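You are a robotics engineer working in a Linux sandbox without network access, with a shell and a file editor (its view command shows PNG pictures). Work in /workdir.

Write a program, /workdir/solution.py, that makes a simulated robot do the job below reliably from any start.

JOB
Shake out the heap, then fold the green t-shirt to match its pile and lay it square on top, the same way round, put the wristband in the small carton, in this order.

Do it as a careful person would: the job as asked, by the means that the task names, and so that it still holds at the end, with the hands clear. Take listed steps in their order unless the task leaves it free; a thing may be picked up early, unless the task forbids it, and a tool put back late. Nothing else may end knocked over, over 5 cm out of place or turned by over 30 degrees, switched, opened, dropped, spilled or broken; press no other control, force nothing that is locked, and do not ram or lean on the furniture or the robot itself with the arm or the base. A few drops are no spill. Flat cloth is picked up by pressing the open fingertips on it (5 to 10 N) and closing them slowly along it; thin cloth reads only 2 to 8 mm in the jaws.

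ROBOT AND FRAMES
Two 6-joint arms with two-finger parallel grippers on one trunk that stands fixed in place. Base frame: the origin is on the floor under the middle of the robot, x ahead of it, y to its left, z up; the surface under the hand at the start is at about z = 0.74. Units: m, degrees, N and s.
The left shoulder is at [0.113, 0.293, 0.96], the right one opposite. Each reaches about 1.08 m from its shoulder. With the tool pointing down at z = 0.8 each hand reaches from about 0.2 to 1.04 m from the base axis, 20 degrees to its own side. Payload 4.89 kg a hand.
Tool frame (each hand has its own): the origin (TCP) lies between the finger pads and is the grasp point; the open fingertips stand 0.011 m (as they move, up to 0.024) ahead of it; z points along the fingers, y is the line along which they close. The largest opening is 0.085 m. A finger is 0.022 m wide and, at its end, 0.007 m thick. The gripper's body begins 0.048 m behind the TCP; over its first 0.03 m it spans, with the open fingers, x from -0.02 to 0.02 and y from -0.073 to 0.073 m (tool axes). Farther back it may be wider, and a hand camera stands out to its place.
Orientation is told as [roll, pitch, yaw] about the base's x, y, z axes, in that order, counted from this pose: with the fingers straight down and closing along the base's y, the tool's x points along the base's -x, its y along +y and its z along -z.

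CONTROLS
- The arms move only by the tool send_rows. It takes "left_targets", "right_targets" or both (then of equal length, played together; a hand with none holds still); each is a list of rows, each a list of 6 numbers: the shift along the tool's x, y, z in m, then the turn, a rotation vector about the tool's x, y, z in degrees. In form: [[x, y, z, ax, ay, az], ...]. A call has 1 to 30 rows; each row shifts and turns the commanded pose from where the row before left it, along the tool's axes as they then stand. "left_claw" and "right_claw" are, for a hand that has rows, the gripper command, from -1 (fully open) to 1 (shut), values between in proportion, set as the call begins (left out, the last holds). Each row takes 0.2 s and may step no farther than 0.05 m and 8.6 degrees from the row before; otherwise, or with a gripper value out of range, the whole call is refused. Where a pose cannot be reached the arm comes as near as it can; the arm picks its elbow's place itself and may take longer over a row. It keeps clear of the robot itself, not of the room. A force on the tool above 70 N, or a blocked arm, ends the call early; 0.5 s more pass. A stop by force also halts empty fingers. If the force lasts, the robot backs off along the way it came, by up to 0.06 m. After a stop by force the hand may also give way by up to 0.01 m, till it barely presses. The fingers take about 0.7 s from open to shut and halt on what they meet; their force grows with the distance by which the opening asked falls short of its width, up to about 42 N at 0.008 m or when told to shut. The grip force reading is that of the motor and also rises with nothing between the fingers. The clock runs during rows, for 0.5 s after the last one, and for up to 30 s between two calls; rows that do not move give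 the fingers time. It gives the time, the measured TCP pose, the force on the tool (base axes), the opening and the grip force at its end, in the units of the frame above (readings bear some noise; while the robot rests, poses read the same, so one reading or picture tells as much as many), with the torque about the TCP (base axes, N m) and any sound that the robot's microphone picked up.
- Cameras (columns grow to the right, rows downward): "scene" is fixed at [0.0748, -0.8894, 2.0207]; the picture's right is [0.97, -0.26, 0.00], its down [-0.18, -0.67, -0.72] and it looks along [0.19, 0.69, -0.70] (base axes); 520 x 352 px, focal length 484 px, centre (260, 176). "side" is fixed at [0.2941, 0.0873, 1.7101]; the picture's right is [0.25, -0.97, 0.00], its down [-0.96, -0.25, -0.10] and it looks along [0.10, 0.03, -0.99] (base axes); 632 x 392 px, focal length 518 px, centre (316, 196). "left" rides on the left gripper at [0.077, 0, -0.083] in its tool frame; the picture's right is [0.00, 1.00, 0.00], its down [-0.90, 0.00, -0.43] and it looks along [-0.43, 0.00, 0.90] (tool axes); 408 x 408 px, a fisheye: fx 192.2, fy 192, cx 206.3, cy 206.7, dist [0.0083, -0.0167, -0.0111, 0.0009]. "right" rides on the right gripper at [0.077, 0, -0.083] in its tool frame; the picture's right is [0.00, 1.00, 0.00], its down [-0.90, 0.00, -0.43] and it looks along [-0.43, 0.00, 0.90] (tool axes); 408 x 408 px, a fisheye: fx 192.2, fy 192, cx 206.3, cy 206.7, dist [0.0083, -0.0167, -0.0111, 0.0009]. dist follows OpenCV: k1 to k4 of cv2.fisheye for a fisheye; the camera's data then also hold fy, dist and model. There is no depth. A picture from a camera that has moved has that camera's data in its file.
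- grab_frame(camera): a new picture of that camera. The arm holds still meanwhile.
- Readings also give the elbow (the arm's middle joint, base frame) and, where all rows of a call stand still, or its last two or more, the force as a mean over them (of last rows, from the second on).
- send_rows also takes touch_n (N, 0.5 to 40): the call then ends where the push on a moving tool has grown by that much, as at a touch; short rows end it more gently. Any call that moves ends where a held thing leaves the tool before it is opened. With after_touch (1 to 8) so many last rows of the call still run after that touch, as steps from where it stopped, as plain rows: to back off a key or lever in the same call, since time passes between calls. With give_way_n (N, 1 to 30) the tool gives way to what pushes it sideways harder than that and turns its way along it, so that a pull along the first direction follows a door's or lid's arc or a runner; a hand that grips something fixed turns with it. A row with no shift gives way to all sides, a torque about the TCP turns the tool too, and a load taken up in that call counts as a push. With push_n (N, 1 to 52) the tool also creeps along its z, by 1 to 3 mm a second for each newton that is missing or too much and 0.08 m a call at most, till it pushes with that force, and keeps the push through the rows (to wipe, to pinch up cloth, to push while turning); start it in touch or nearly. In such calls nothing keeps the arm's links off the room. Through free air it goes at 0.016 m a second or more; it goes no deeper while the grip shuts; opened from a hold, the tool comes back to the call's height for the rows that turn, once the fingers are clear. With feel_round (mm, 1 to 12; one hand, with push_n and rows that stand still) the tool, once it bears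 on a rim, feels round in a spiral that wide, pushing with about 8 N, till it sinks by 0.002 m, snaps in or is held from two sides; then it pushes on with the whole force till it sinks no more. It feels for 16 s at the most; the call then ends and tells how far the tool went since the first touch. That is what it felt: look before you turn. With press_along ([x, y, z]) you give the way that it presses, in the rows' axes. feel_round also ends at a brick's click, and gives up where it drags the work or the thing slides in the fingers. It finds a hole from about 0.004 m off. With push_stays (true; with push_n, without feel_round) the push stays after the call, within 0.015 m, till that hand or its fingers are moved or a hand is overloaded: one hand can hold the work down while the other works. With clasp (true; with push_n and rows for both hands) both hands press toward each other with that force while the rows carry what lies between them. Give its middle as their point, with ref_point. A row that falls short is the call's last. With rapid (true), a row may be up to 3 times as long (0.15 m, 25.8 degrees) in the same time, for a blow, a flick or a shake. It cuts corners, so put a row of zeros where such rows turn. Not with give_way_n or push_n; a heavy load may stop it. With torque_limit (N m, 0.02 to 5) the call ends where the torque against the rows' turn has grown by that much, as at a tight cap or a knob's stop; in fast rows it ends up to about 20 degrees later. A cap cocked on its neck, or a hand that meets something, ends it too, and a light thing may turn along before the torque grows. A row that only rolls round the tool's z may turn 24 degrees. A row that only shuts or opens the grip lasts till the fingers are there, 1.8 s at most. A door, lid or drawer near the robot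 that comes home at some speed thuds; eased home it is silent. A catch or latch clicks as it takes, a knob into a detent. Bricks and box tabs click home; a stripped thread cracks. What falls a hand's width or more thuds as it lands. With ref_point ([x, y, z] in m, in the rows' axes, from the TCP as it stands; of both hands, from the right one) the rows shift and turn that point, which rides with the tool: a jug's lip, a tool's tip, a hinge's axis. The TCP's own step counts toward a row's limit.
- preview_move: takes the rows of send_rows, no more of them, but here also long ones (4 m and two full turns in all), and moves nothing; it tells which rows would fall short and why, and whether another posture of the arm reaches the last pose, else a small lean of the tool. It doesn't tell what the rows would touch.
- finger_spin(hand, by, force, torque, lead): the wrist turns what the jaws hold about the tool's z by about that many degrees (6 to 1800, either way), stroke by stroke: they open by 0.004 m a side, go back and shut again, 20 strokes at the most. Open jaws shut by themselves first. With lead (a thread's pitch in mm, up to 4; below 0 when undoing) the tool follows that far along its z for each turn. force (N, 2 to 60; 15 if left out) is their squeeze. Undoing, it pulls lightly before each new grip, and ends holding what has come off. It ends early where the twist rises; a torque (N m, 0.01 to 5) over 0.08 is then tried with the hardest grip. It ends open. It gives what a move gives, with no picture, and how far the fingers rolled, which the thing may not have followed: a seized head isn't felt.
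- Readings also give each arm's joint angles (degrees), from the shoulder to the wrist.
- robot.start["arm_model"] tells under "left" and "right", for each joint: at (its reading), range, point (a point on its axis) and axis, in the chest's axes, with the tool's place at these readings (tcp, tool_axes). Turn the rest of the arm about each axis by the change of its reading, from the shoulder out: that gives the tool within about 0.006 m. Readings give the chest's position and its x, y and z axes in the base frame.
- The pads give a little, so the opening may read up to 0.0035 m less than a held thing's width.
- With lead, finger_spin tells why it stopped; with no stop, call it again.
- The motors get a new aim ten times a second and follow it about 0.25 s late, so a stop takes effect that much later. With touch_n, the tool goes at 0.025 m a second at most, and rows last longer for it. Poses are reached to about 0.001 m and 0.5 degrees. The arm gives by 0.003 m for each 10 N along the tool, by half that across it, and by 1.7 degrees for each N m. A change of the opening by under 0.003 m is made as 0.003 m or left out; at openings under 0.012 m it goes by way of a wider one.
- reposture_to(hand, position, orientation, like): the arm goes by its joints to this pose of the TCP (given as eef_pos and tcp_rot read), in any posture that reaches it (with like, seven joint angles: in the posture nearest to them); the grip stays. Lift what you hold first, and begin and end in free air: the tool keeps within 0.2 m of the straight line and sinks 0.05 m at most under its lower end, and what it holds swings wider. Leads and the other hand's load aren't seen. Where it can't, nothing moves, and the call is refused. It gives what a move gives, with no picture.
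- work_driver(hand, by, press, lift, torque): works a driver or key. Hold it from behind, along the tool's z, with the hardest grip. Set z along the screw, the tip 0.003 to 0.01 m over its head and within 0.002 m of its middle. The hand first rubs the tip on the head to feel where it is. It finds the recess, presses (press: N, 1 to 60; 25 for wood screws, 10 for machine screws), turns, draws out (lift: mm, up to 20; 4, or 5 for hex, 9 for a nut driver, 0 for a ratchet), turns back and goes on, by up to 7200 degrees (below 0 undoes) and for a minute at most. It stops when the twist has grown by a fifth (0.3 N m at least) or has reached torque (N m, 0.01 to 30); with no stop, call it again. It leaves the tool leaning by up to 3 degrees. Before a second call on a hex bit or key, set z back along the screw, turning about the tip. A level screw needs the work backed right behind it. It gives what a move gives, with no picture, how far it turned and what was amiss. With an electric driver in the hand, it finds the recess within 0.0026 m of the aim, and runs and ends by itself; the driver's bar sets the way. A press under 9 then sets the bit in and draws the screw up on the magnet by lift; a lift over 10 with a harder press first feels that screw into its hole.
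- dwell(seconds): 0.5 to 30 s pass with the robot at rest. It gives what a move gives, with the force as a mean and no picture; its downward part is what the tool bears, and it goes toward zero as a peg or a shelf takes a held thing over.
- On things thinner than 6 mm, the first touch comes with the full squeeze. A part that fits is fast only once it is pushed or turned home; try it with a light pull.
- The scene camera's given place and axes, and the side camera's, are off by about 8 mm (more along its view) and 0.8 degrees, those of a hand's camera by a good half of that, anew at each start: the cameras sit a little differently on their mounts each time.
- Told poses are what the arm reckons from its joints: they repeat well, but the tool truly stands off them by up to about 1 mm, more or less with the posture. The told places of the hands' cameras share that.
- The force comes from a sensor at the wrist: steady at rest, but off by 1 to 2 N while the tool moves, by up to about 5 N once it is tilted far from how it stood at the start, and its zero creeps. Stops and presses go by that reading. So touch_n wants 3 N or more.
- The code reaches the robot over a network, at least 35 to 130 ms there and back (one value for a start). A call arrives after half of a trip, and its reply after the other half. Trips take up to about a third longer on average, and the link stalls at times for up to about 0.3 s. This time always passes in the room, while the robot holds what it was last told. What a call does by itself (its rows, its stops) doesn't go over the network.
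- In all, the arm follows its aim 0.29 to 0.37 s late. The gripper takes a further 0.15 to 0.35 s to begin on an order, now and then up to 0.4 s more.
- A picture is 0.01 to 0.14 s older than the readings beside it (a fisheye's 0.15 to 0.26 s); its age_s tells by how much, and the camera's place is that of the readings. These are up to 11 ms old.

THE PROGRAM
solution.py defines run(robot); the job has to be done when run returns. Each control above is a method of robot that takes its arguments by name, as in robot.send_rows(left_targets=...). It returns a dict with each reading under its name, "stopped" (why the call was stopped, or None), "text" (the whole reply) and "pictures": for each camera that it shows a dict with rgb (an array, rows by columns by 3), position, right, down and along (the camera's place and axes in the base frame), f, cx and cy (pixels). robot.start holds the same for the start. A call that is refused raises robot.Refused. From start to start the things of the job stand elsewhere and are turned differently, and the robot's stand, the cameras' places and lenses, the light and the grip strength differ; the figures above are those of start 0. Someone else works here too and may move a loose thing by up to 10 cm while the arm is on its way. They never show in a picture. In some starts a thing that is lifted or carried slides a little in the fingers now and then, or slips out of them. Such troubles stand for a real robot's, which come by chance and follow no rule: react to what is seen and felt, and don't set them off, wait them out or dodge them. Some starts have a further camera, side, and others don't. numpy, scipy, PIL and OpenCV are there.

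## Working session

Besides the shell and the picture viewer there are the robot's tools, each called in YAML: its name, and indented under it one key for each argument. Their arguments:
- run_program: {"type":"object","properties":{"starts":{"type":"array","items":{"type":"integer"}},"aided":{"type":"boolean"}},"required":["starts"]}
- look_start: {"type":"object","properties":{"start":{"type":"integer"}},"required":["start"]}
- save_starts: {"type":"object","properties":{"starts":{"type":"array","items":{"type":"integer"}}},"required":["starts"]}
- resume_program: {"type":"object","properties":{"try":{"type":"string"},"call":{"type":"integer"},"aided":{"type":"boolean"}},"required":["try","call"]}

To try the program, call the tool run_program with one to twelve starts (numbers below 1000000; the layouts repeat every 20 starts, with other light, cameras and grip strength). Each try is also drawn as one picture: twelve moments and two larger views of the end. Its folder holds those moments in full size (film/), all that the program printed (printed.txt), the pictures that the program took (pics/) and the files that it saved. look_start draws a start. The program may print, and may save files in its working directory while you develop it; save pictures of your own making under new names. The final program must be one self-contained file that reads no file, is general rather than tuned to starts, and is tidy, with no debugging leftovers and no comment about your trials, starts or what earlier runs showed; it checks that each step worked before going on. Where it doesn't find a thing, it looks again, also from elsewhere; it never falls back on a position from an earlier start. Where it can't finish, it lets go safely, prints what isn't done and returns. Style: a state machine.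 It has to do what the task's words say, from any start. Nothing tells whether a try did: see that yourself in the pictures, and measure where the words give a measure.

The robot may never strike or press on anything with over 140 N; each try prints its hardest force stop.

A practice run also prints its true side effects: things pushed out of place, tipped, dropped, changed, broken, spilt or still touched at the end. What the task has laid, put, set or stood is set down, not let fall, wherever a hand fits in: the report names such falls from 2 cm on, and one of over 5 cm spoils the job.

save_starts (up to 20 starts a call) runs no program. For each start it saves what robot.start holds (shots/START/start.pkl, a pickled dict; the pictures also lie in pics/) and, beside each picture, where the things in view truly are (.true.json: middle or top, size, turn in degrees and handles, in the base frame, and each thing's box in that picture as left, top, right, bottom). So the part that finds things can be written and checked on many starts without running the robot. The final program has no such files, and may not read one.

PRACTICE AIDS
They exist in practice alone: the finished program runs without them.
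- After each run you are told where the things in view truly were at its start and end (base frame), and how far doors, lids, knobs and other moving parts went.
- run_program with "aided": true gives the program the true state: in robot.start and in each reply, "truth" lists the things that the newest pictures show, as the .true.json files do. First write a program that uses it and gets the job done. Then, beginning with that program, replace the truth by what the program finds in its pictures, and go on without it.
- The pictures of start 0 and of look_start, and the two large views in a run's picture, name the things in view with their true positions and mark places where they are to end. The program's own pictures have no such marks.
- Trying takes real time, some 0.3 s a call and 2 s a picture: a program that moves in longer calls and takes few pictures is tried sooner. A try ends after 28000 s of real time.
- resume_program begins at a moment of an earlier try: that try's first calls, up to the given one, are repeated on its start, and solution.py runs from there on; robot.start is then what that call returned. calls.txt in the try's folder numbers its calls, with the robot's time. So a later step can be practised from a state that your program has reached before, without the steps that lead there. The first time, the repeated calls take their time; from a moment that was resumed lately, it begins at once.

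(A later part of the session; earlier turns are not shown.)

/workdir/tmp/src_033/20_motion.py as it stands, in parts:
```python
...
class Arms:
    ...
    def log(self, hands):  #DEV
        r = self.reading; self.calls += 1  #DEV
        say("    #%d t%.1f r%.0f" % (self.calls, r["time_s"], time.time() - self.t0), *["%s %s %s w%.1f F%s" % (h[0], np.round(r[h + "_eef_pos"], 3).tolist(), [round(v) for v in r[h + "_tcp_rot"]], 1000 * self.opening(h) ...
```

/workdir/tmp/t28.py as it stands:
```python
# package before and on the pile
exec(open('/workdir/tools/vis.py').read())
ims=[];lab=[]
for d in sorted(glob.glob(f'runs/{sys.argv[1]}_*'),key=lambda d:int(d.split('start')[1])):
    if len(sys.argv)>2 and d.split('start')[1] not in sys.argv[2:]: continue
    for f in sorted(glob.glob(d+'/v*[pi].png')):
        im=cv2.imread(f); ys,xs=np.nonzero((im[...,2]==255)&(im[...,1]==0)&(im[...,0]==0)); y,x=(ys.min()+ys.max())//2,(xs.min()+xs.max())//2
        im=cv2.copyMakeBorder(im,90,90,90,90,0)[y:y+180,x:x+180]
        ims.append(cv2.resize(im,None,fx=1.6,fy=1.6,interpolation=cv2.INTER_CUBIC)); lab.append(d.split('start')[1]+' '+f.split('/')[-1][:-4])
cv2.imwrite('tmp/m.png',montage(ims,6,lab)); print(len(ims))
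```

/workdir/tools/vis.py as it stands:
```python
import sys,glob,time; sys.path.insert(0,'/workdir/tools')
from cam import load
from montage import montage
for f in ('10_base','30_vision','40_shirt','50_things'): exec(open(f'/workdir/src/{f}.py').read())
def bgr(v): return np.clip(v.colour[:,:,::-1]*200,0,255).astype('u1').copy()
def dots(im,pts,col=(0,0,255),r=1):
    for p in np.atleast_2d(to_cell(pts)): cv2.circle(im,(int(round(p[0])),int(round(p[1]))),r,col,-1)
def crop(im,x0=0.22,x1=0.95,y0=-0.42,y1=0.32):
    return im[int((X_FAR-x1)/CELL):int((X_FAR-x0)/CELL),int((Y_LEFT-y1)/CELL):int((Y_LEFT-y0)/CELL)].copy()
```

```bash
cd /workdir && python tmp/t28.py 033; sed -n '/== take_band/,$p' runs/033_start132/log.txt | cut -c1-220 | head -90
```

```text
26
== take_band t 199.8 calls 111
    #112 t203.3 r1277 l [0.504, 0.283, 1.1] [0, 0, 0] w85.1 F[0, 0, 0] 
   truth {'centre': [0.385, -0.447, 0.799], 'top_z': 0.832, 'own_corners': [[0.48, -0.396, 0.783], [0.472, -0.474, 0.796], [0.394, -0.444, 0.786], [0.418, -0.475, 0.822]], 'lies_open': 0.24, 'neck': [0.518, -0.453, 0.783
carton [0.513 0.334] [0.126 0.107] 13 [None, [0.512, 0.328, 0.765]]
   truth {'centre': [0.385, -0.447, 0.799], 'top_z': 0.832, 'own_corners': [[0.48, -0.396, 0.783], [0.472, -0.474, 0.796], [0.394, -0.444, 0.786], [0.418, -0.475, 0.822]], 'lies_open': 0.24, 'neck': [0.518, -0.453, 0.783
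wristband [0.341 0.341] [0.054 0.058] 0 [[0.349, 0.336, 0.765]]
    #116 t206.8 r1282 l [0.341, 0.339, 0.87] [0, 0, 0] w85.1 F[0, 0, 0] 
   truth {'centre': [0.385, -0.447, 0.799], 'top_z': 0.832, 'own_corners': [[0.48, -0.396, 0.783], [0.472, -0.474, 0.796], [0.394, -0.444, 0.786], [0.418, -0.475, 0.822]], 'lies_open': 0.24, 'neck': [0.518, -0.453, 0.783
wristband [0.357 0.338] [0.06  0.074] 0 [[0.349, 0.336, 0.765]]
    #119 t208.8 r1284 l [0.357, 0.337, 0.869] [0, 0, 0] w85.1 F[-1, 0, 0] 
   truth {'centre': [0.385, -0.447, 0.799], 'top_z': 0.832, 'own_corners': [[0.48, -0.396, 0.783], [0.472, -0.474, 0.796], [0.394, -0.444, 0.786], [0.418, -0.475, 0.822]], 'lies_open': 0.24, 'neck': [0.518, -0.453, 0.783
wristband [0.356 0.338] [0.063 0.067] 33 [[0.349, 0.336, 0.765]]
    #122 t211.0 r1286 l [0.355, 0.337, 0.82] [0, 0, 0] w85.1 F[0, 1, 0] 
    #123 t213.6 r1288 l [0.356, 0.337, 0.769] [0, 0, 0] w85.1 F[0, 1, 0] 
    #124 t215.7 r1290 l [0.356, 0.337, 0.769] [0, 0, 0] w54.7 F[0, 1, 0] 
    #125 t217.0 r1291 l [0.356, 0.337, 0.869] [0, 0, 0] w54.7 F[0, 0, -1] 
== put_band t 217.0 calls 125
    #126 t218.5 r1292 l [0.536, 0.335, 0.93] [0, 0, 0] w0.0 F[0, 1, 0] stopped in row 5 (left hand): the held thing left the tool; the commanded pose is now the measured one
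time_s: 218.5
left_eef_pos: [0.5358, 0.3349, 0.93]
left_tcp_rot: [0.3, -0.1, 0.0]
left_contact_force: [-0.5, 0.7, -0.1]
left_wrist_torque: [-0.12, -0.09, 0.0]
left_gripper_width: 0.0
left_gripper_force: 2.2
left_joint angles: [-5.8, 4.6, 0.0, 118.1, 122.9, 90.3, -5.8]
left_elbow: [0.0949, 0.4159, 1.384]
right_eef_pos: [0.5584, -0.4529, 1.15]
right_tcp_rot: [0.0, 0.0, 0.0]
right_contact_force: [-0.4, 0.1, -1.1]
right_wrist_torque: [-0.03, -0.04, -0.02]
right_gripper_width: 0.0275
right_gripper_force: 0.0
right_joint angles: [-19.3, -1.5, 0.0, 90.4, 88.9, 90.0, -19.3]
right_elbow: [0.052, -0.41, 1.3851]
left joints allow a turn about the tool's z of: [170.0, -180.0]
chest position: [0.0002, -0.0001, 0.9597]
chest axes: [[1.0, -0.0002, -0.0001], [0.0002, 1.0, 0.0], [0.0001, 0.0, 1.0]]
heard: thud
stopped in row 5 (left hand): the held thing left the tool; the commanded pose is now the measured one
SETBACK stopped in row 5 (left hand): the held thing left the tool; the commanded pose is now the measured one
    #127 t220.0 r1293 l [0.535, 0.335, 0.93] [0, 0, 0] w44.8 F[0, 1, 0] 
    #128 t223.1 r1295 l [0.559, 0.006, 1.149] [0, 0, 0] w44.8 F[0, 0, 0] r [0.558, -0.453, 1.15] [0, 0, 0] w27.5 F[0, 0, 0] 
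== take_band t 223.1 calls 128
    #129 t224.5 r1296 l [0.583, 0.207, 1.15] [0, 0, 0] w84.8 F[0, 0, -1] 
   truth {'centre': [0.385, -0.447, 0.799], 'top_z': 0.832, 'own_corners': [[0.48, -0.396, 0.783], [0.472, -0.474, 0.796], [0.394, -0.444, 0.786], [0.418, -0.475, 0.822]], 'lies_open': 0.24, 'neck': [0.518, -0.453, 0.783
carton [0.507 0.337] [0.129 0.112] 13 [None, [0.513, 0.328, 0.765]]
   truth {'centre': [0.385, -0.447, 0.799], 'top_z': 0.832, 'own_corners': [[0.48, -0.396, 0.783], [0.472, -0.474, 0.796], [0.394, -0.444, 0.786], [0.418, -0.475, 0.822]], 'lies_open': 0.24, 'neck': [0.518, -0.453, 0.783
wristband [0.425 0.343] [0.059 0.056] -5 [[0.432, 0.335, 0.765]]
    #133 t228.2 r1300 l [0.424, 0.343, 0.869] [0, 0, 0] w84.8 F[0, 0, 0] 
   truth {'centre': [0.385, -0.447, 0.799], 'top_z': 0.832, 'own_corners': [[0.48, -0.396, 0.783], [0.472, -0.474, 0.796], [0.394, -0.444, 0.786], [0.418, -0.475, 0.822]], 'lies_open': 0.24, 'neck': [0.518, -0.453, 0.783
wristband [0.443 0.337] [0.064 0.078] -2 [[0.432, 0.335, 0.765]]
    #136 t231.0 r1302 l [0.442, 0.337, 0.869] [0, 0, -75] w84.8 F[-1, 0, -2] 
   truth {'centre': [0.385, -0.447, 0.799], 'top_z': 0.832, 'own_corners': [[0.48, -0.396, 0.783], [0.472, -0.474, 0.796], [0.394, -0.444, 0.786], [0.418, -0.475, 0.822]], 'lies_open': 0.24, 'neck': [0.518, -0.453, 0.783
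wristband [0.434 0.327] [0.074 0.062] 33 [[0.432, 0.335, 0.765]]
    #139 t233.0 r1304 l [0.434, 0.327, 0.869] [0, 0, -75] w84.8 F[0, 0, -1] 
   truth {'centre': [0.385, -0.447, 0.799], 'top_z': 0.832, 'own_corners': [[0.48, -0.396, 0.783], [0.472, -0.474, 0.796], [0.394, -0.444, 0.786], [0.418, -0.475, 0.822]], 'lies_open': 0.24, 'neck': [0.518, -0.453, 0.783
wristband [0.436 0.328] [0.071 0.062] 34 [[0.432, 0.335, 0.765]]
    #142 t235.2 r1306 l [0.436, 0.328, 0.819] [0, 0, -75] w84.8 F[0, 0, 0] 
    #143 t237.8 r1309 l [0.436, 0.328, 0.769] [0, 0, -75] w84.8 F[-1, 0, 0] 
    #144 t243.5 r1315 l [0.436, 0.328, 0.769] [0, 0, -75] w56.0 F[0, 0, 0] 
    #145 t244.8 r1316 l [0.435, 0.328, 0.869] [0, 0, -75] w56.0 F[0, 0, -2] 
== put_band t 244.8 calls 145
    #146 t247.4 r1319 l [0.614, 0.336, 0.959] [0, 0, 0] w55.7 F[-1, 0, -1] 
   truth {'centre': [0.385, -0.447, 0.799], 'top_z': 0.832, 'own_corners': [[0.48, -0.396, 0.783], [0.472, -0.474, 0.796], [0.394, -0.444, 0.786], [0.418, -0.475, 0.822]], 'lies_open': 0.24, 'neck': [0.518, -0.453, 0.783
carton [0.717 0.506] [0.141 0.249] 0 [None, [0.632, 0.41, 0.955]]
    #149 t250.5 r1324 l [0.861, 0.461, 0.957] [19, 0, 0] w55.7 F[-8, -36, -2] 
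SETBACK the carton is not in view
    #152 t253.8 r1329 r [0.558, -0.452, 1.15] [0, 0, 0] w45.4 F[0, 1, -1] 
    #153 t255.2 r1330 r [0.502, -0.592, 1.1] [0, 0, 0] w45.4 F[0, 0, -1] 
    #154 t256.1 r1332 r [0.502, -0.593, 1.1] [0, 0, 0] w45.4 F[0, 0, -1] 
    #155 t257.1 r1334 r [0.502, -0.592, 1.1] [0, 0, 0] w45.4 F[0, 0, 0] 
    #156 t259.7 r1338 l [0.864, 0.459, 0.958] [20, 0, 0] w67.2 F[0, 0, 0] 
    #157 t262.1 r1340 r [0.558, -0.454, 1.149] [0, 0, 0] w45.4 F[0, 1, -1] 
== take_band t 262.1 calls 157
SETBACK the left arm would meet the room at [0.75 0.36 1.01]
== take_band t 262.1 calls 157
SETBACK the left arm would meet the room at [0.74 0.41 1.01]
== take_band t 262.1 calls 157
SETBACK the left arm would meet the room at [0.77 0.39 1.02]
== take_band t 262.1 calls 157
SETBACK the left arm would meet the room at [0.75 0.36 1.01]
== take_band t 262.1 calls 157
SETBACK the left arm would meet the room at [0.74 0.41 1.01]
== take_band t 262.1 calls 157
SETBACK the left arm would meet the room at [0.77 0.39 1.02]
== take_band t 262.1 calls 157
```

View /workdir/tmp/m.png

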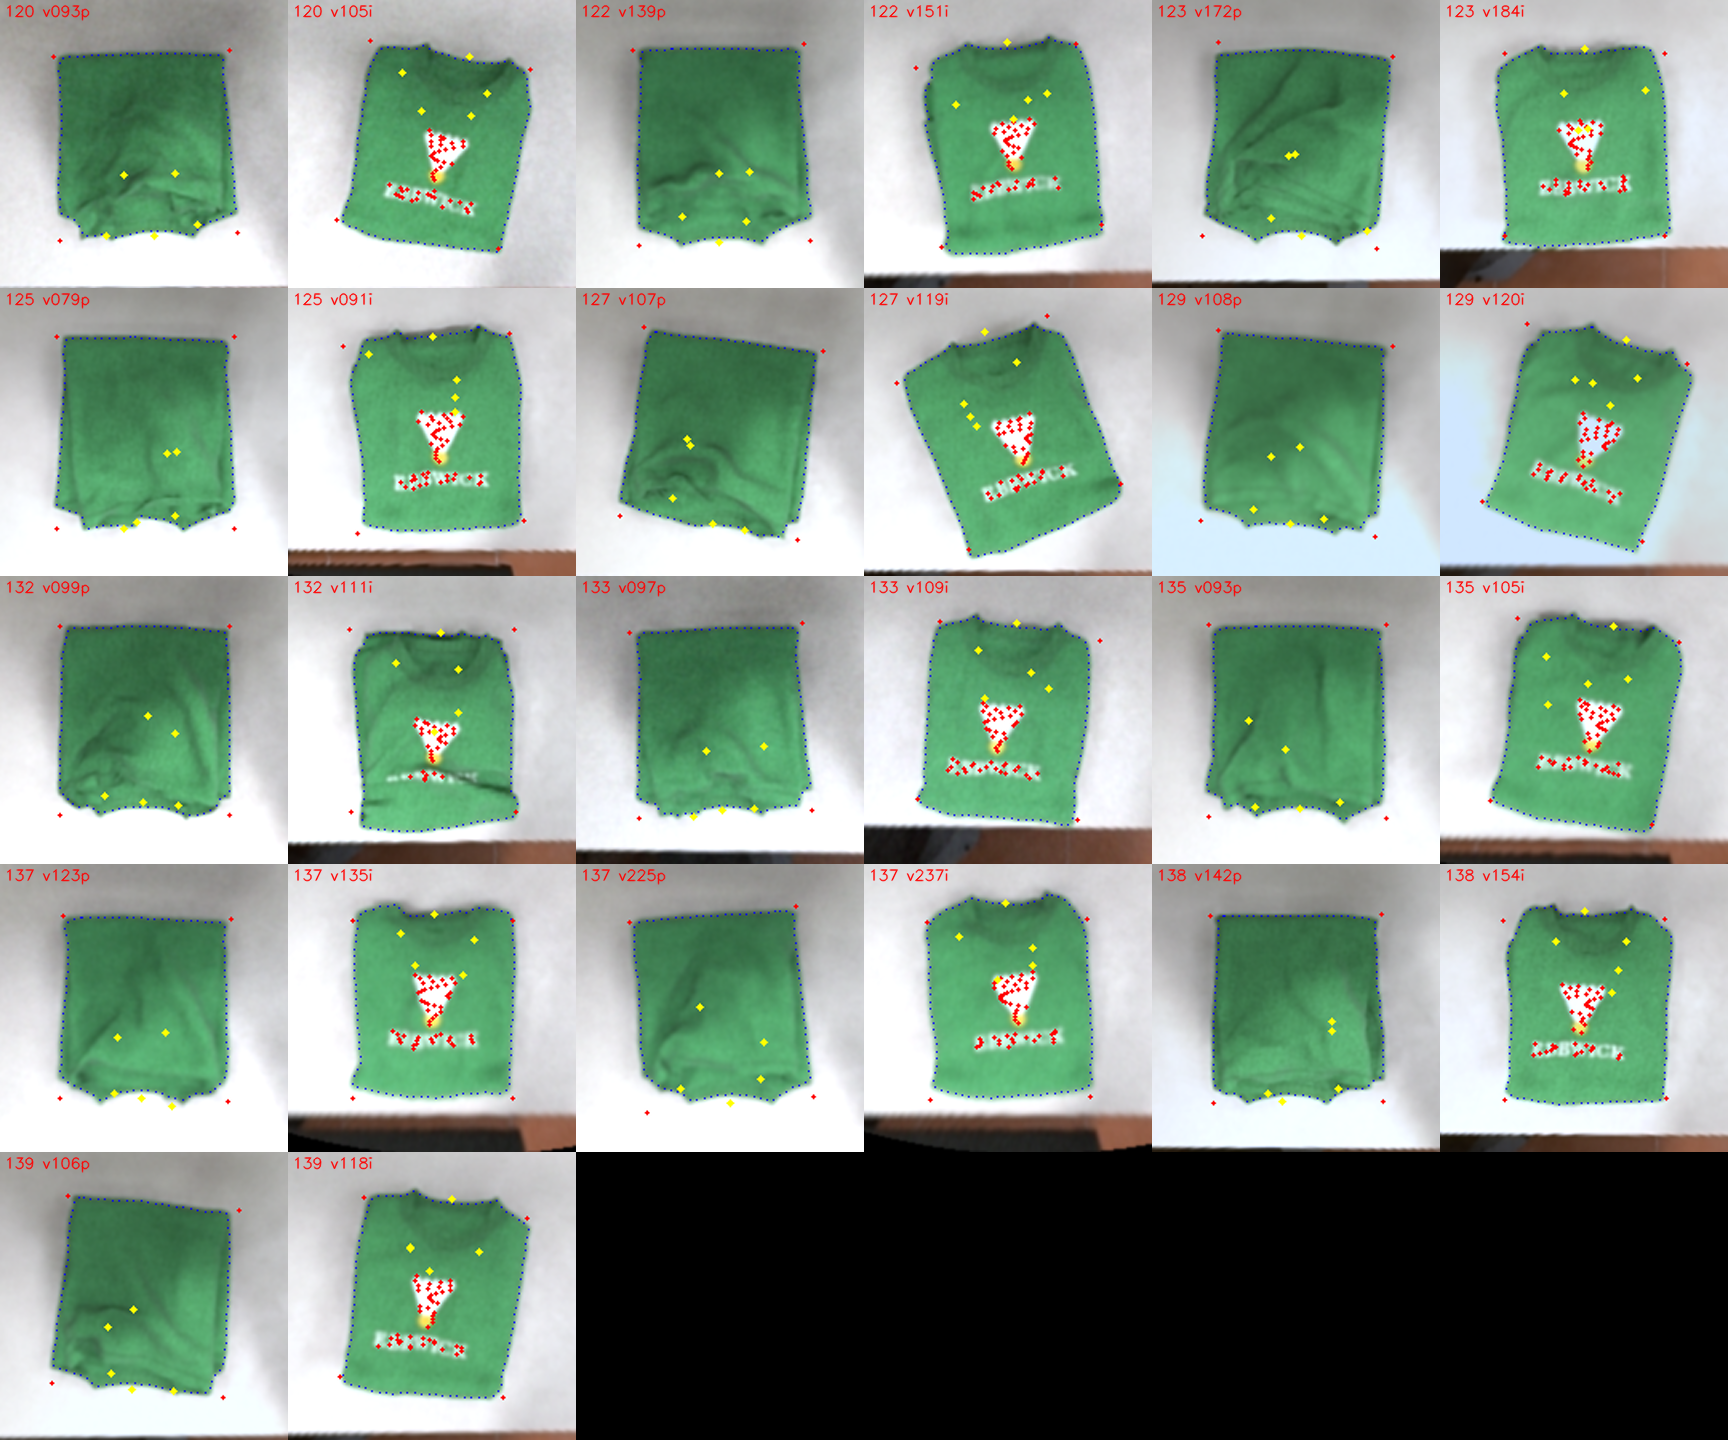

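View /workdir/runs/033_start132/film.png

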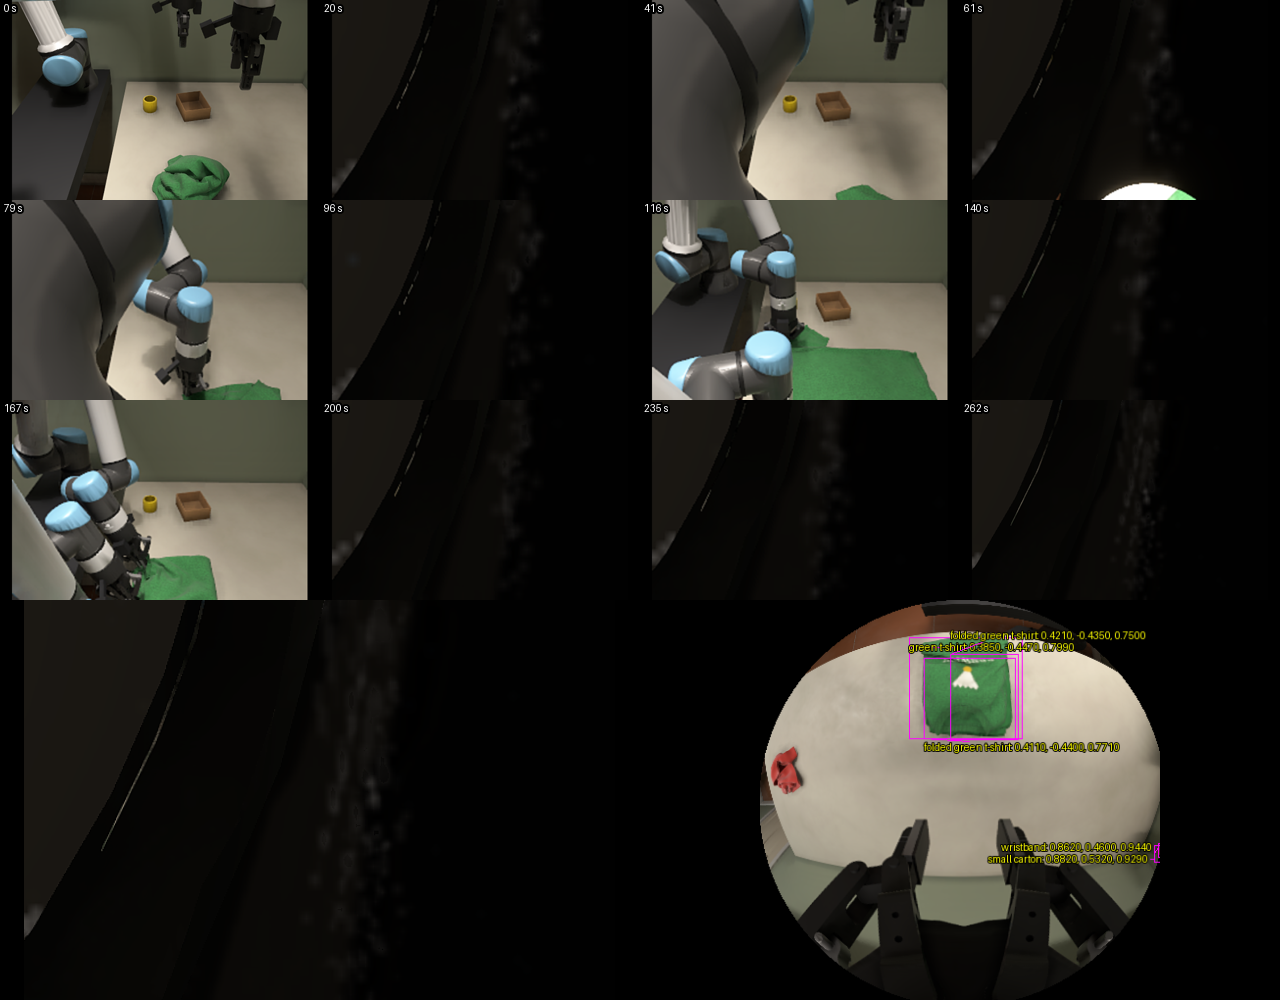

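```bash
cd /workdir && for s in 127 129 138; do echo "### $s"; sed -n '/== take_band/,$p' runs/033_start$s/log.txt | grep -E '^(==|    #|carton|wristband|SETBACK|heard)' | cut -c1-170; done
```

```text
### 127
== take_band t 224.8 calls 119
    #120 t227.6 r1311 l [0.517, 0.299, 1.099] [0, 0, 0] w84.7 F[0, 0, 0] 
carton [0.468 0.309] [0.121 0.099] -5 [None, [0.465, 0.31, 0.765]]
wristband [0.341 0.285] [0.051 0.056] 0 [[0.341, 0.287, 0.765]]
    #124 t230.5 r1315 l [0.34, 0.286, 0.87] [0, 0, 0] w84.7 F[0, 0, 0] 
wristband [0.346 0.286] [0.056 0.065] -24 [[0.341, 0.287, 0.765]]
    #127 t232.8 r1317 l [0.345, 0.287, 0.82] [0, 0, 0] w84.7 F[0, 0, 0] 
    #128 t235.6 r1319 l [0.345, 0.287, 0.77] [0, 0, 0] w84.7 F[0, 1, 0] 
    #129 t237.8 r1320 l [0.345, 0.287, 0.77] [0, 0, 0] w54.7 F[0, 0, 0] 
    #130 t239.1 r1322 l [0.345, 0.287, 0.87] [0, 0, 0] w54.7 F[0, 0, -1] 
== put_band t 239.1 calls 130
    #131 t241.1 r1324 l [0.577, 0.31, 0.96] [0, 0, 0] w54.7 F[0, 0, 0] 
carton [0.463 0.309] [0.125 0.104] -6 [None, [0.465, 0.31, 0.765]]
    #134 t243.7 r1327 l [0.49, 0.311, 0.88] [0, 0, -4] w0.0 F[0, 0, 0] stopped in row 4 (left hand): the held thing left the tool; the commanded pose is now the measured 
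heard: thud
SETBACK stopped in row 4 (left hand): the held thing left the tool; the commanded pose is now the measured one
    #135 t245.4 r1328 l [0.49, 0.31, 0.88] [0, 0, -4] w44.9 F[0, 0, 0] 
    #136 t247.6 r1330 l [0.56, 0.018, 1.151] [0, 0, 0] w44.9 F[0, 0, 1] r [0.559, -0.445, 1.151] [0, 0, 0] w27.9 F[0, 0, 0] 
== take_band t 247.6 calls 136
    #137 t248.9 r1331 l [0.598, 0.218, 1.15] [0, 0, 0] w84.7 F[0, 0, 0] 
carton [0.466 0.311] [0.121 0.103] -5 [None, [0.465, 0.31, 0.765]]
wristband [0.551 0.31 ] [0.054 0.056] 22 [[0.552, 0.311, 0.765]]
    #141 t251.8 r1334 l [0.551, 0.309, 0.871] [0, 0, 0] w84.7 F[0, 0, 0] 
wristband [0.558 0.31 ] [0.059 0.064] -22 [[0.552, 0.311, 0.765]]
    #144 t254.1 r1337 l [0.558, 0.31, 0.821] [0, 0, 0] w84.7 F[0, 0, 1] 
    #145 t256.9 r1339 l [0.557, 0.31, 0.77] [0, 0, 0] w84.7 F[0, 0, 0] 
    #146 t259.3 r1340 l [0.557, 0.31, 0.77] [0, 0, 0] w54.4 F[0, 0, 0] 
    #147 t260.6 r1342 l [0.558, 0.31, 0.87] [0, 0, 0] w54.4 F[0, 0, -1] 
== put_band t 260.6 calls 147
    #148 t261.8 r1343 l [0.577, 0.311, 0.96] [0, 0, 0] w54.4 F[0, 0, 0] 
carton [0.464 0.309] [0.125 0.104] -6 [None, [0.465, 0.31, 0.765]]
    #151 t264.5 r1346 l [0.464, 0.31, 0.855] [0, 0, -6] w54.4 F[0, 0, 0] 
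    #152 t268.9 r1350 l [0.464, 0.309, 0.774] [0, 0, -6] w54.4 F[0, 0, 2] stopped in row 18 (left hand): the force on the tool changed by as much as was asked; the comman
    #153 t270.2 r1351 l [0.464, 0.309, 0.774] [0, 0, -6] w66.6 F[0, 0, 0] 
    #154 t271.6 r1352 l [0.462, 0.309, 0.91] [0, 0, -6] w66.6 F[0, 0, 0] 
    #155 t273.3 r1353 l [0.596, 0.216, 1.149] [0, 0, 0] w85.3 F[0, 0, 0] 
carton [0.465 0.311] [0.12  0.098] -5 [None, [0.465, 0.31, 0.765]]
wristband [0.457 0.312] [0.062 0.06 ] 0 [[0.458, 0.31, 0.769]]
    #159 t276.5 r1357 l [0.558, 0.015, 1.148] [0, 0, 0] w85.3 F[0, 1, 0] r [0.559, -0.445, 1.15] [0, 0, 0] w27.9 F[-1, 0, 0] 
### 129
== take_band t 239.4 calls 120
    #121 t242.3 r1391 l [0.509, 0.29, 1.096] [0, 0, 0] w85.3 F[0, -1, 0] 
carton [0.458 0.304] [0.127 0.103] 4 [None, [0.456, 0.303, 0.765]]
wristband [0.355 0.331] [0.054 0.058] -19 [[0.358, 0.327, 0.765]]
    #125 t245.4 r1395 l [0.356, 0.333, 0.867] [0, 0, 0] w85.3 F[0, 0, 0] 
wristband [0.373 0.327] [0.062 0.08 ] -16 [[0.358, 0.327, 0.765]]
    #128 t247.7 r1398 l [0.375, 0.329, 0.866] [0, 0, 0] w85.3 F[0, 0, 0] 
wristband [0.371 0.328] [0.065 0.07 ] 31 [[0.358, 0.327, 0.765]]
    #131 t250.1 r1401 l [0.373, 0.331, 0.817] [0, 0, 0] w85.3 F[0, 0, 0] 
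    #132 t251.8 r1403 l [0.372, 0.331, 0.801] [0, 0, 0] w85.3 F[0, 0, 1] stopped in row 5 (left hand): the force on the tool changed by as much as was asked; the commande
SETBACK a finger came down on something
    #133 t254.9 r1406 l [0.562, 0.008, 1.148] [0, 0, 0] w85.3 F[0, -1, 0] r [0.56, -0.451, 1.149] [0, 0, 0] w27.9 F[0, 0, -1] 
== take_band t 254.9 calls 133
    #134 t256.3 r1407 l [0.589, 0.209, 1.149] [0, 0, 0] w85.3 F[0, 0, 0] 
carton [0.452 0.31 ] [0.128 0.103] 4 [None, [0.456, 0.303, 0.765]]
wristband [0.353 0.273] [0.053 0.063] -19 [[0.359, 0.269, 0.765]]
    #138 t260.5 r1412 l [0.354, 0.274, 0.869] [0, 0, 0] w85.3 F[0, 0, 0] 
wristband [0.374 0.27 ] [0.061 0.079] -16 [[0.359, 0.269, 0.765]]
    #141 t262.8 r1415 l [0.376, 0.27, 0.869] [0, 0, 15] w85.3 F[0, -1, -1] 
wristband [0.371 0.274] [0.062 0.072] 0 [[0.359, 0.269, 0.765]]
    #144 t265.2 r1419 l [0.372, 0.274, 0.819] [0, 0, 15] w85.3 F[0, -1, 0] 
    #145 t268.0 r1423 l [0.372, 0.274, 0.769] [0, 0, 15] w85.3 F[0, 0, 0] 
    #146 t270.4 r1424 l [0.372, 0.275, 0.769] [0, 0, 15] w53.3 F[0, -1, 0] 
    #147 t271.8 r1426 l [0.372, 0.275, 0.868] [0, 0, 15] w53.3 F[1, -1, -1] 
== put_band t 271.8 calls 147
    #148 t274.4 r1428 l [0.563, 0.309, 0.958] [0, 0, 0] w53.3 F[0, -1, 0] 
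carton [0.452 0.303] [0.133 0.11 ] 3 [None, [0.456, 0.303, 0.765]]
    #151 t277.3 r1433 l [0.452, 0.304, 0.854] [0, 0, 4] w53.3 F[0, -1, 0] 
    #152 t281.7 r1437 l [0.452, 0.304, 0.772] [0, 0, 4] w53.3 F[0, -1, 2] stopped in row 18 (left hand): the force on the tool changed by as much as was asked; the comman
    #153 t283.1 r1439 l [0.452, 0.304, 0.772] [0, 0, 4] w66.0 F[0, -1, 0] 
    #154 t284.4 r1440 l [0.452, 0.303, 0.909] [0, 0, 4] w66.0 F[0, -1, 0] 
    #155 t286.0 r1441 l [0.587, 0.208, 1.148] [0, 0, 0] w84.9 F[0, 0, 0] 
carton [0.452 0.309] [0.127 0.102] 3 [None, [0.456, 0.303, 0.765]]
wristband [0.432 0.31 ] [0.064 0.061] -13 [[0.438, 0.303, 0.769]]
    #159 t289.3 r1445 l [0.559, 0.007, 1.149] [0, 0, 0] w84.9 F[0, 0, -1] r [0.56, -0.451, 1.149] [0, 0, 0] w27.9 F[0, 0, 0] 
### 138
== take_band t 291.0 calls 154
    #155 t293.9 r1660 l [0.509, 0.281, 1.097] [0, 0, 0] w84.8 F[0, 0, 0] 
carton [0.461 0.324] [0.125 0.103] -14 [None, [0.461, 0.324, 0.765]]
wristband [0.328 0.322] [0.055 0.061] -27 [[0.335, 0.325, 0.765]]
    #159 t296.8 r1663 l [0.33, 0.322, 0.867] [2, 5, 0] w84.8 F[0, 0, 0] 
wristband [0.344 0.325] [0.062 0.072] -22 [[0.335, 0.325, 0.765]]
    #162 t298.9 r1666 l [0.346, 0.324, 0.867] [0, 0, 0] w84.8 F[0, 0, 0] 
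wristband [0.342 0.324] [0.065 0.065] -45 [[0.335, 0.325, 0.765]]
    #165 t301.3 r1668 l [0.343, 0.323, 0.818] [0, 0, 0] w84.8 F[0, 0, 0] 
    #166 t304.0 r1670 l [0.344, 0.323, 0.768] [0, 0, 0] w84.8 F[0, 0, 0] 
    #167 t306.1 r1671 l [0.344, 0.323, 0.768] [0, 0, 0] w0.0 F[0, 0, 0] 
    #168 t307.5 r1672 l [0.344, 0.323, 0.867] [0, 0, 0] w0.0 F[0, 0, 0] 
SETBACK it slipped out of the fingers
    #169 t309.0 r1673 l [0.344, 0.323, 0.867] [0, 0, 0] w44.7 F[0, 0, 0] 
    #170 t311.5 r1674 l [0.561, 0.002, 1.147] [0, 0, 0] w44.7 F[0, 0, 0] r [0.561, -0.454, 1.15] [0, 0, 0] w28.3 F[-1, 1, 0] 
== take_band t 311.5 calls 170
    #171 t313.0 r1675 l [0.59, 0.202, 1.147] [0, 0, 0] w84.8 F[0, 0, 0] 
carton [0.455 0.325] [0.128 0.106] -15 [None, [0.461, 0.324, 0.765]]
wristband [0.266 0.28 ] [0.053 0.069] -6 [[0.276, 0.283, 0.765]]
    #175 t316.3 r1678 l [0.268, 0.278, 0.867] [6, 8, 0] w84.8 F[0, 0, 0] 
wristband [0.285 0.283] [0.063 0.07 ] -18 [[0.276, 0.283, 0.765]]
    #178 t318.5 r1680 l [0.288, 0.282, 0.867] [5, 9, 0] w84.8 F[0, 0, 0] 
wristband [0.283 0.284] [0.065 0.064] -26 [[0.276, 0.283, 0.765]]
    #181 t320.8 r1682 l [0.284, 0.282, 0.817] [5, 9, 0] w84.8 F[0, 0, 0] 
    #182 t323.6 r1684 l [0.284, 0.282, 0.767] [5, 8, 0] w84.8 F[0, 0, 0] 
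    #183 t325.8 r1686 l [0.284, 0.282, 0.767] [5, 8, 0] w56.4 F[0, 0, 0] 
    #184 t327.1 r1687 l [0.284, 0.282, 0.867] [5, 8, 0] w56.4 F[0, 0, 0] 
== put_band t 327.1 calls 184
    #185 t329.3 r1689 l [0.567, 0.323, 0.958] [0, 0, 0] w56.4 F[0, 0, 0] 
carton [0.453 0.322] [0.133 0.11 ] -15 [None, [0.461, 0.324, 0.765]]
    #188 t332.1 r1693 l [0.455, 0.32, 0.853] [5, 8, -14] w56.4 F[1, 0, 0] 
    #189 t336.3 r1697 l [0.454, 0.32, 0.774] [5, 8, -14] w56.4 F[1, 0, 0] stopped in row 18 (left hand): the force on the tool changed by as much as was asked; the comman
    #190 t337.7 r1698 l [0.454, 0.32, 0.774] [5, 8, -14] w68.4 F[0, 0, 0] 
    #191 t339.0 r1699 l [0.453, 0.322, 0.909] [5, 8, -14] w68.4 F[1, 0, 0] 
    #192 t340.6 r1700 l [0.588, 0.205, 1.148] [0, 0, 0] w85.3 F[0, 0, 0] 
carton [0.455 0.324] [0.126 0.106] -15 [None, [0.46, 0.323, 0.765]]
wristband [0.436 0.326] [0.065 0.062] -20 [[0.446, 0.324, 0.769]]
    #196 t344.5 r1704 l [0.562, 0.005, 1.149] [0, 0, 0] w85.3 F[0, 0, 0] r [0.561, -0.453, 1.15] [0, 0, 0] w28.3 F[-1, 0, 0] 
```

```bash
cd /workdir && cat > tmp/t32.py <<'EOF'
import sys,glob,re
for run in sys.argv[1:]:
  for d in sorted(glob.glob(f'runs/{run}_*'),key=lambda d:int(d.split('start')[1])):
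    L=open(d+'/log.txt').read().split('\n')
    ks=[k for k,l in enumerate(L) if l.startswith('== stack')]
    for k in ks:
        e=next((j for j in range(k+1,len(L)) if L[j].startswith('==') and 'inspect' not in L[j]),len(L))
        S=L[k:e]
        g=lambda p:next((l for l in S if l.startswith(p)),'')
        if not g('TRUE'): continue
        pile=re.findall(r'-?[\d.]+',g('pile')); T=g('TRUE')
        tp=eval(T.split('TRUE pile ')[1].split(']')[0]+']')
        cs=eval(T.split('corners ')[1].split(' neck')[0]); neck=T.split('neck ')[1].split(' z')[0]
        near=sorted([c for c in cs if c[1]<0],key=lambda c:-c[0])
        ws=[re.findall(r'w([\d.]+)',l) for l in S if l.startswith('    #')]
        ws=[w for w in ws if len(w)==2 and float(w[0])<20]
        print(d[5:].replace('start',''),g('lean'),'pile err %d %d'%((float(pile[0])-tp[0])*1000,(float(pile[1])-tp[1])*1000),'len',g('package').split('[')[2].split(']')[0],'near',near,'neck',neck,'ctr',T.split('centre ')[1].split(' corners')[0],'z',T.split(' z ')[1].split(' own')[0],'w',ws[:1],ws[-1:], g('HANG').split('] [')[-1][-6:], g('beyond').split('print')[1])
EOF
python tmp/t32.py 032 033
```

```text
032_100 lean 5 pile err 5 1 len 0.208 0.232 near [[91, -113], [-90, -117]] neck [-13, 122] ctr [1, -8] z 0.797 0.827 0.78 w [['8.0', '8.0']] [['7.2', '6.8']]  228.]  997 [-0.002 -0.024]
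032_101 lean 5 pile err 3 -3 len 0.21  0.236 near [[91, -123], [-93, -122]] neck [-4, 108] ctr [0, -17] z 0.797 0.824 0.783 w [['8.0', '8.0']] [['7.1', '7.1']]  228.]  993 [ 0.008 -0.048]
032_104 lean 5 pile err 5 3 len 0.2   0.239 near [[88, -112], [-95, -126]] neck [-22, 116] ctr [-6, -16] z 0.798 0.829 0.783 w [['9.2', '9.2']] [['7.3', '7.9']]  238.]  934 [-0.006 -0.039]
032_105 lean 20 pile err 3 -6 len 0.217 0.234 near [[97, -108], [-91, -132]] neck [-25, 116] ctr [-9, -12] z 0.795 0.82 0.783 w [['8.1', '6.7']] [['6.7', '6.5']]  232.]  1025 [-0.017 -0.04 ]
032_106 lean 5 pile err 8 -4 len 0.216 0.236 near [[101, -100], [-91, -111]] neck [-20, 125] ctr [-7, -2] z 0.795 0.816 0.782 w [['19.9', '20.3']] [['6.6', '5.9']]  234.]  1025 [ 0.004 -0.03 ]
032_108 lean 5 pile err -1 0 len 0.229 0.239 near [[104, -123], [-100, -130]] neck [1, 110] ctr [2, -21] z 0.796 0.817 0.783 w [['7.9', '7.9']] [['7.2', '7.6']]  223.]  1045 [ 0.001 -0.036]
032_108 lean 10 pile err -3 0 len 0.217 0.245 near [[97, -123], [-90, -127]] neck [0, 119] ctr [-1, -19] z 0.797 0.821 0.783 w [['7.2', '7.9']] [['6.8', '6.8']]  241.]  1028 [ 0.013 -0.031]
032_110 lean 10 pile err -5 3 len 0.224 0.247 near [[99, -128], [-92, -145]] neck [-14, 129] ctr [-1, -25] z 0.794 0.816 0.783 w [['8.8', '9.6']] [['7.6', '9.2']]  255.]  1130 [-0.003 -0.04 ]
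032_111 lean 10 pile err 2 -10 len 0.2   0.243 near [[90, -125], [-93, -141]] neck [-14, 86] ctr [-10, -33] z 0.796 0.821 0.79 w [['10.4', '8.0']] [['9.5', '7.1']]  207.]  1158 [-0.009 -0.072]
032_114 lean 5 pile err 0 -2 len 0.212 0.244 near [[99, -112], [-95, -131]] neck [-32, 120] ctr [-6, -15] z 0.796 0.816 0.783 w [['19.9', '19.6']] [['5.9', '7.7']]  233.]  1090 [-0.012 -0.034]
032_117 lean 25 pile err 2 -5 len 0.226 0.236 near [[100, -129], [-97, -133]] neck [-25, 104] ctr [-4, -29] z 0.796 0.823 0.783 w [['19.6', '20.4']] [['7.7', '8.0']]  227.]  995 [-0.01  -0.062]
032_117 lean 25 pile err 1 -5 len 0.208 0.236 near [[98, -122], [-80, -151]] neck [-36, 84] ctr [-9, -39] z 0.798 0.831 0.783 w [['7.1', '9.2']] [['6.8', '8.0']]  223.]  919 [-0.013 -0.068]
033_120 lean 5 pile err 2 4 len 0.221 0.23  near [[103, -106], [-97, -120]] neck [-25, 117] ctr [-4, -11] z 0.797 0.821 0.783 w [['7.6', '7.2']] [['7.2', '6.4']]  226.]  934 [-0.008 -0.032]
033_122 lean 5 pile err 3 -3 len 0.215 0.245 near [[92, -109], [-99, -125]] neck [-22, 129] ctr [-8, -11] z 0.796 0.824 0.769 w [['9.1', '8.7']] [['7.6', '7.6']]  243.]  906 [-0.003 -0.016]
033_123 lean 10 pile err 5 5 len 0.218 0.242 near [[99, -115], [-110, -109]] neck [5, 125] ctr [0, -6] z 0.796 0.819 0.777 w [['8.8', '7.2']] [['7.6', '6.8']]  232.]  987 [ 0.003 -0.017]
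033_125 lean 20 pile err 6 -7 len 0.222 0.239 near [[98, -90], [-90, -118]] neck [-20, 125] ctr [-6, 0] z 0.796 0.819 0.776 w [['6.0', '6.5']] [['5.3', '6.0']]  231.]  969 [-0.005 -0.022]
033_127 lean 10 pile err -5 -7 len 0.225 0.238 near [[107, -119], [-92, -125]] neck [-32, 119] ctr [1, -17] z 0.795 0.819 0.783 w [['8.5', '8.2']] [['7.5', '7.1']]  236.]  932 [-0.002 -0.03 ]
033_129 lean 5 pile err -3 -3 len 0.22  0.238 near [[100, -110], [-93, -126]] neck [-31, 122] ctr [-7, -11] z 0.796 0.825 0.779 w [['9.3', '8.1']] [['8.1', '6.8']]  235.]  1030 [-0.009 -0.027]
033_132 lean 10 pile err -3 -1 len 0.212 0.237 near [[90, -119], [-98, -119]] neck [-17, 106] ctr [-6, -26] z 0.799 0.832 0.783 w [['19.8', '19.5']] [['7.0', '6.4']]  240.]  619 [-0.002 -0.031]
033_133 lean 5 pile err 2 2 len 0.216 0.233 near [[106, -105], [-91, -116]] neck [2, 122] ctr [4, -10] z 0.796 0.817 0.783 w [['8.0', '8.3']] [['7.2', '7.7']]  231.]  990 [ 0.012 -0.03 ]
033_135 lean 15 pile err 4 0 len 0.222 0.241 near [[99, -106], [-89, -121]] neck [-25, 125] ctr [-1, -7] z 0.796 0.82 0.779 w [['19.5', '20.0']] [['6.4', '6.1']]  229.]  1016 [-0.011 -0.021]
033_137 lean 20 pile err 11 -1 len 0.21  0.228 near [[103, -89], [-92, -97]] neck [-11, 130] ctr [-5, 10] z 0.796 0.824 0.768 w [['19.8', '20.1']] [['6.8', '6.1']]  225.]  985 [ 0.001 -0.005]
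033_137 lean 25 pile err 11 -1 len 0.208 0.239 near [[96, -88], [-101, -97]] neck [-5, 144] ctr [-4, 11] z 0.795 0.82 0.754 w [['7.6', '6.5']] [['6.5', '6.1']]  245.]  993 [-0.009 -0.003]
033_138 lean 5 pile err 5 -5 len 0.213 0.234 near [[101, -93], [-92, -116]] neck [-15, 126] ctr [-7, 0] z 0.797 0.823 0.772 w [['8.1', '8.3']] [['6.8', '7.3']]  237.]  884 [ 0.007 -0.015]
033_139 lean 5 pile err 4 -3 len 0.215 0.235 near [[100, -105], [-89, -113]] neck [-15, 129] ctr [1, -5] z 0.796 0.823 0.773 w [['19.9', '20.4']] [['7.6', '6.5']]  236.]  937 [ 0.008 -0.026]
```

```bash
cd /workdir && for d in runs/033_* runs/032_*; do awk -v d=$d '/^== stack/{s=1} s&&/^pile/{p=$0} s&&/^HANG/{print d, p, $0; s=0}' $d/log.txt; done | sed 's/runs.//; s/_start/ /' | cut -c1-230; sed -n '/== stack/,/== take_band/p' runs/033_start132/log.txt | grep -v truth | cut -c1-200
```

```text
033 120 pile [ 0.447 -0.451] -10.2 [0.205 0.227] [([0.445, -0.455, 0.771], -8.0), ([0.455, -0.459, 0.75], -11.0)] HANG [ 53. -41.  27. -28.  -8.] [202. 200. 143. 145. 226.]
033 122 pile [ 0.477 -0.45 ] 8.1 [0.204 0.227] [([0.474, -0.447, 0.771], 9.0), ([0.486, -0.435, 0.75], 7.0)] HANG [ 42. -26. -11. -23. -12.] [186. 192. 160. 157. 243.]
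033 123 pile [ 0.397 -0.428] 0.0 [0.2  0.23] [([0.392, -0.433, 0.771], 0.0), ([0.401, -0.43, 0.75], -3.0)] HANG [ 22. -64.  -1.  12.   8.] [194. 208. 133. 127. 232.]
033 125 pile [ 0.369 -0.453] 4.4 [0.208 0.233] [([0.363, -0.446, 0.771], 7.0), ([0.375, -0.437, 0.75], 4.0)] HANG [ 51. -29. -30. -16.   0.] [229. 202. 123. 145. 231.]
033 127 pile [ 0.431 -0.432] 23.6 [0.206 0.228] [([0.436, -0.425, 0.771], 26.0), ([0.443, -0.417, 0.75], 23.0)] HANG [ 29. -44.  27.  25. -20.] [185. 210. 137. 138. 236.]
033 129 pile [ 0.424 -0.44 ] -14.0 [0.205 0.23 ] [([0.427, -0.438, 0.771], -12.0), ([0.436, -0.44, 0.75], -15.0)] HANG [ 16. -26. -14.   5.  -8.] [190. 206. 153. 169. 235.]
033 132 pile [ 0.408 -0.441] 0.4 [0.206 0.229] [([0.415, -0.44, 0.771], 2.0), ([0.424, -0.435, 0.75], 0.0)] HANG [ 37. -27.   3. -31.   0.] [195. 202.  99. 125. 240.]
033 133 pile [ 0.449 -0.334] -7.0 [0.204 0.226] [([0.447, -0.336, 0.771], -4.0), ([0.456, -0.336, 0.75], -6.0)] HANG [ 37. -24.  25. -39.   1.] [209. 198. 135. 145. 231.]
033 135 pile [ 0.368 -0.432] -8.4 [0.206 0.23 ] [([0.365, -0.432, 0.771], -5.0), ([0.374, -0.434, 0.75], -8.0)] HANG [ 34. -35.   2.  37. -21.] [208. 197. 163. 133. 229.]
033 137 pile [ 0.361 -0.43 ] 0.0 [0.2   0.222] [([0.35, -0.429, 0.771], 3.0)] HANG [ 25. -29. -26.  11.  -5.] [205. 211. 153. 158. 225.]
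033 137 pile [ 0.361 -0.43 ] 1.2 [0.198 0.225] [([0.35, -0.429, 0.771], 3.0)] HANG [ 46. -20. -32.  12.  -1.] [213. 189. 182. 137. 245.]
033 138 pile [ 0.427 -0.428] 0.7 [0.202 0.224] [([0.423, -0.423, 0.771], 3.0), ([0.433, -0.417, 0.75], 1.0)] HANG [ 30. -41. -27. -36.  -6.] [209. 204. 128. 149. 237.]
033 139 pile [ 0.435 -0.465] -7.3 [0.204 0.227] [([0.433, -0.463, 0.771], -6.0), ([0.442, -0.465, 0.75], -8.0)] HANG [ 19. -36.  11.  20.  10.] [188. 209. 146. 163. 236.]
032 100 pile [ 0.449 -0.454] -9.4 [0.2   0.223] [([0.445, -0.455, 0.771], -8.0), ([0.455, -0.459, 0.75], -11.0)] HANG [ 16.  -5. -14.   3.   4.] [184. 205.  81. 143. 228.]
032 101 pile [ 0.428 -0.433] 13.6 [0.202 0.227] [([0.425, -0.43, 0.771], 14.0), ([0.435, -0.417, 0.75], 12.0)] HANG [ 18. -22.  31. -13.   2.] [197. 209. 137. 132. 228.]
032 104 pile [ 0.404 -0.441] 0.0 [0.198 0.228] [([0.402, -0.443, 0.771], 0.0), ([0.411, -0.441, 0.75], -3.0)] HANG [ 22. -27.  29. -34. -10.] [208. 191. 154. 142. 238.]
032 105 pile [ 0.367 -0.455] 4.4 [0.205 0.228] [([0.365, -0.449, 0.771], 7.0), ([0.375, -0.437, 0.75], 4.0)] HANG [ 20. -23.  30. -15.  -4.] [208. 204. 157. 147. 232.]
032 106 pile [ 0.419 -0.456] 5.3 [0.206 0.231] [([0.411, -0.452, 0.771], 7.0), ([0.423, -0.443, 0.75], 4.0)] HANG [ 36. -49.  28. -25.  -6.] [212. 222. 153. 165. 234.]
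032 108 pile [ 0.402 -0.455] -5.2 [0.208 0.231] [([0.404, -0.454, 0.771], -3.0), ([0.414, -0.454, 0.75], -6.0)] HANG [ 26. -32.  16. -16.   6.] [185. 195. 156. 142. 223.]
032 108 pile [ 0.4   -0.455] -5.0 [0.208 0.232] [([0.403, -0.455, 0.771], -3.0), ([0.412, -0.454, 0.75], -6.0)] HANG [ 15. -30.  11.  -5.   8.] [189. 197. 166. 147. 241.]
032 110 pile [ 0.405 -0.459] 4.4 [0.205 0.229] [([0.411, -0.461, 0.771], 7.0), ([0.423, -0.452, 0.75], 4.0)] HANG [ 10. -27.  27. -26.  -5.] [185. 177. 165. 168. 255.]
032 111 pile [ 0.407 -0.461] -0.0 [0.202 0.234] [([0.404, -0.451, 0.771], -1.0), ([0.413, -0.449, 0.75], -4.0)] HANG [  7. -21.  -8. -27.  10.] [214. 205. 115. 104. 207.]
032 114 pile [ 0.439 -0.422] -9.9 [0.205 0.227] [([0.439, -0.42, 0.771], -7.0), ([0.449, -0.424, 0.75], -10.0)] HANG [ 30. -25.  -1. -34. -14.] [200. 186. 163. 145. 233.]
032 117 pile [ 0.351 -0.438] 0.0 [0.204 0.23 ] [([0.349, -0.433, 0.771], 2.0), ([0.359, -0.427, 0.75], 0.0)] HANG [ 29.  -3.   4. -16.  -8.] [197. 197. 128. 110. 227.]
032 117 pile [ 0.35 -0.44] 0.0 [0.204 0.232] [([0.349, -0.435, 0.771], 2.0), ([0.358, -0.429, 0.75], -1.0)] HANG [ -2. -27.  22. -15. -13.] [202. 195. 133. 108. 223.]
== stack t 173.8 calls 94
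pile [ 0.408 -0.441] 0.4 [0.206 0.229] [([0.415, -0.44, 0.771], 2.0), ([0.424, -0.435, 0.75], 0.0)]
    #97 t176.7 r969 l [0.503, 0.361, 1.099] [0, 0, 0] w19.8 F[0, 0, -1] r [0.488, -0.041, 1.099] [0, 0, 0] w19.5 F[0, 0, -1] 
package [ 0.414 -0.042] -0.0 [0.212 0.237] 0.953
sticks [0.002 0.002 0.    0.007]
    #100 t180.7 r982 l [0.524, 0.031, 0.768] [-20, 0, -90] w46.4 F[2, 1, 5] r [0.52, -0.116, 0.768] [20, 0, 90] w46.1 F[2, -1, 4] 
    #101 t183.2 r1017 l [0.524, 0.031, 0.77] [-20, 0, -90] w8.0 F[0, 1, 8] r [0.521, -0.115, 0.77] [20, 0, 90] w7.0 F[0, -1, 12] 
    #102 t188.9 r1139 l [0.555, -0.363, 1.046] [0, -20, -90] w6.7 F[-1, 1, -2] r [0.555, -0.517, 1.047] [0, -20, 90] w6.7 F[1, 0, -1] 
HANG [ 37. -27.   3. -31.   0.] [195. 202.  99. 125. 240.]
lean 10
    #106 t193.4 r1239 l [0.322, -0.364, 0.824] [-10, -25, -90] w7.0 F[0, 1, 2] r [0.321, -0.515, 0.826] [10, 0, 90] w6.4 F[2, 0, 2] 
    #107 t194.7 r1256 l [0.322, -0.364, 0.823] [-10, -25, -90] w28.2 F[-2, 1, 0] r [0.321, -0.515, 0.825] [10, 0, 90] w27.5 F[-1, 0, 0] 
    #108 t197.4 r1270 l [0.457, -0.362, 0.949] [0, -25, -90] w28.2 F[-2, 1, -1] r [0.456, -0.515, 0.952] [0, 0, 90] w27.5 F[0, 0, 0] 
    #109 t199.8 r1272 l [0.559, 0.004, 1.15] [0, 0, 0] w28.2 F[-1, 0, -1] r [0.559, -0.452, 1.15] [0, 0, 0] w27.5 F[0, 0, 0] 
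== inspect t 199.8 calls 109
beyond l f r n [-0.008 -0.006 -0.004  0.011] sticks [0.006 0.004 0.004 0.004] print 619 [-0.002 -0.031]
TRUE pile [0.411, -0.44, 0.771] 2.0 centre [-6, -26] corners [[90, -119], [-98, -119], [-76, 114], [79, 86]] neck [-17, 106] z 0.799 0.832 0.783 own [[42, 70], [-36, 60], [-3, -17], [-35, 6]]
== take_band t 199.8 calls 111
```

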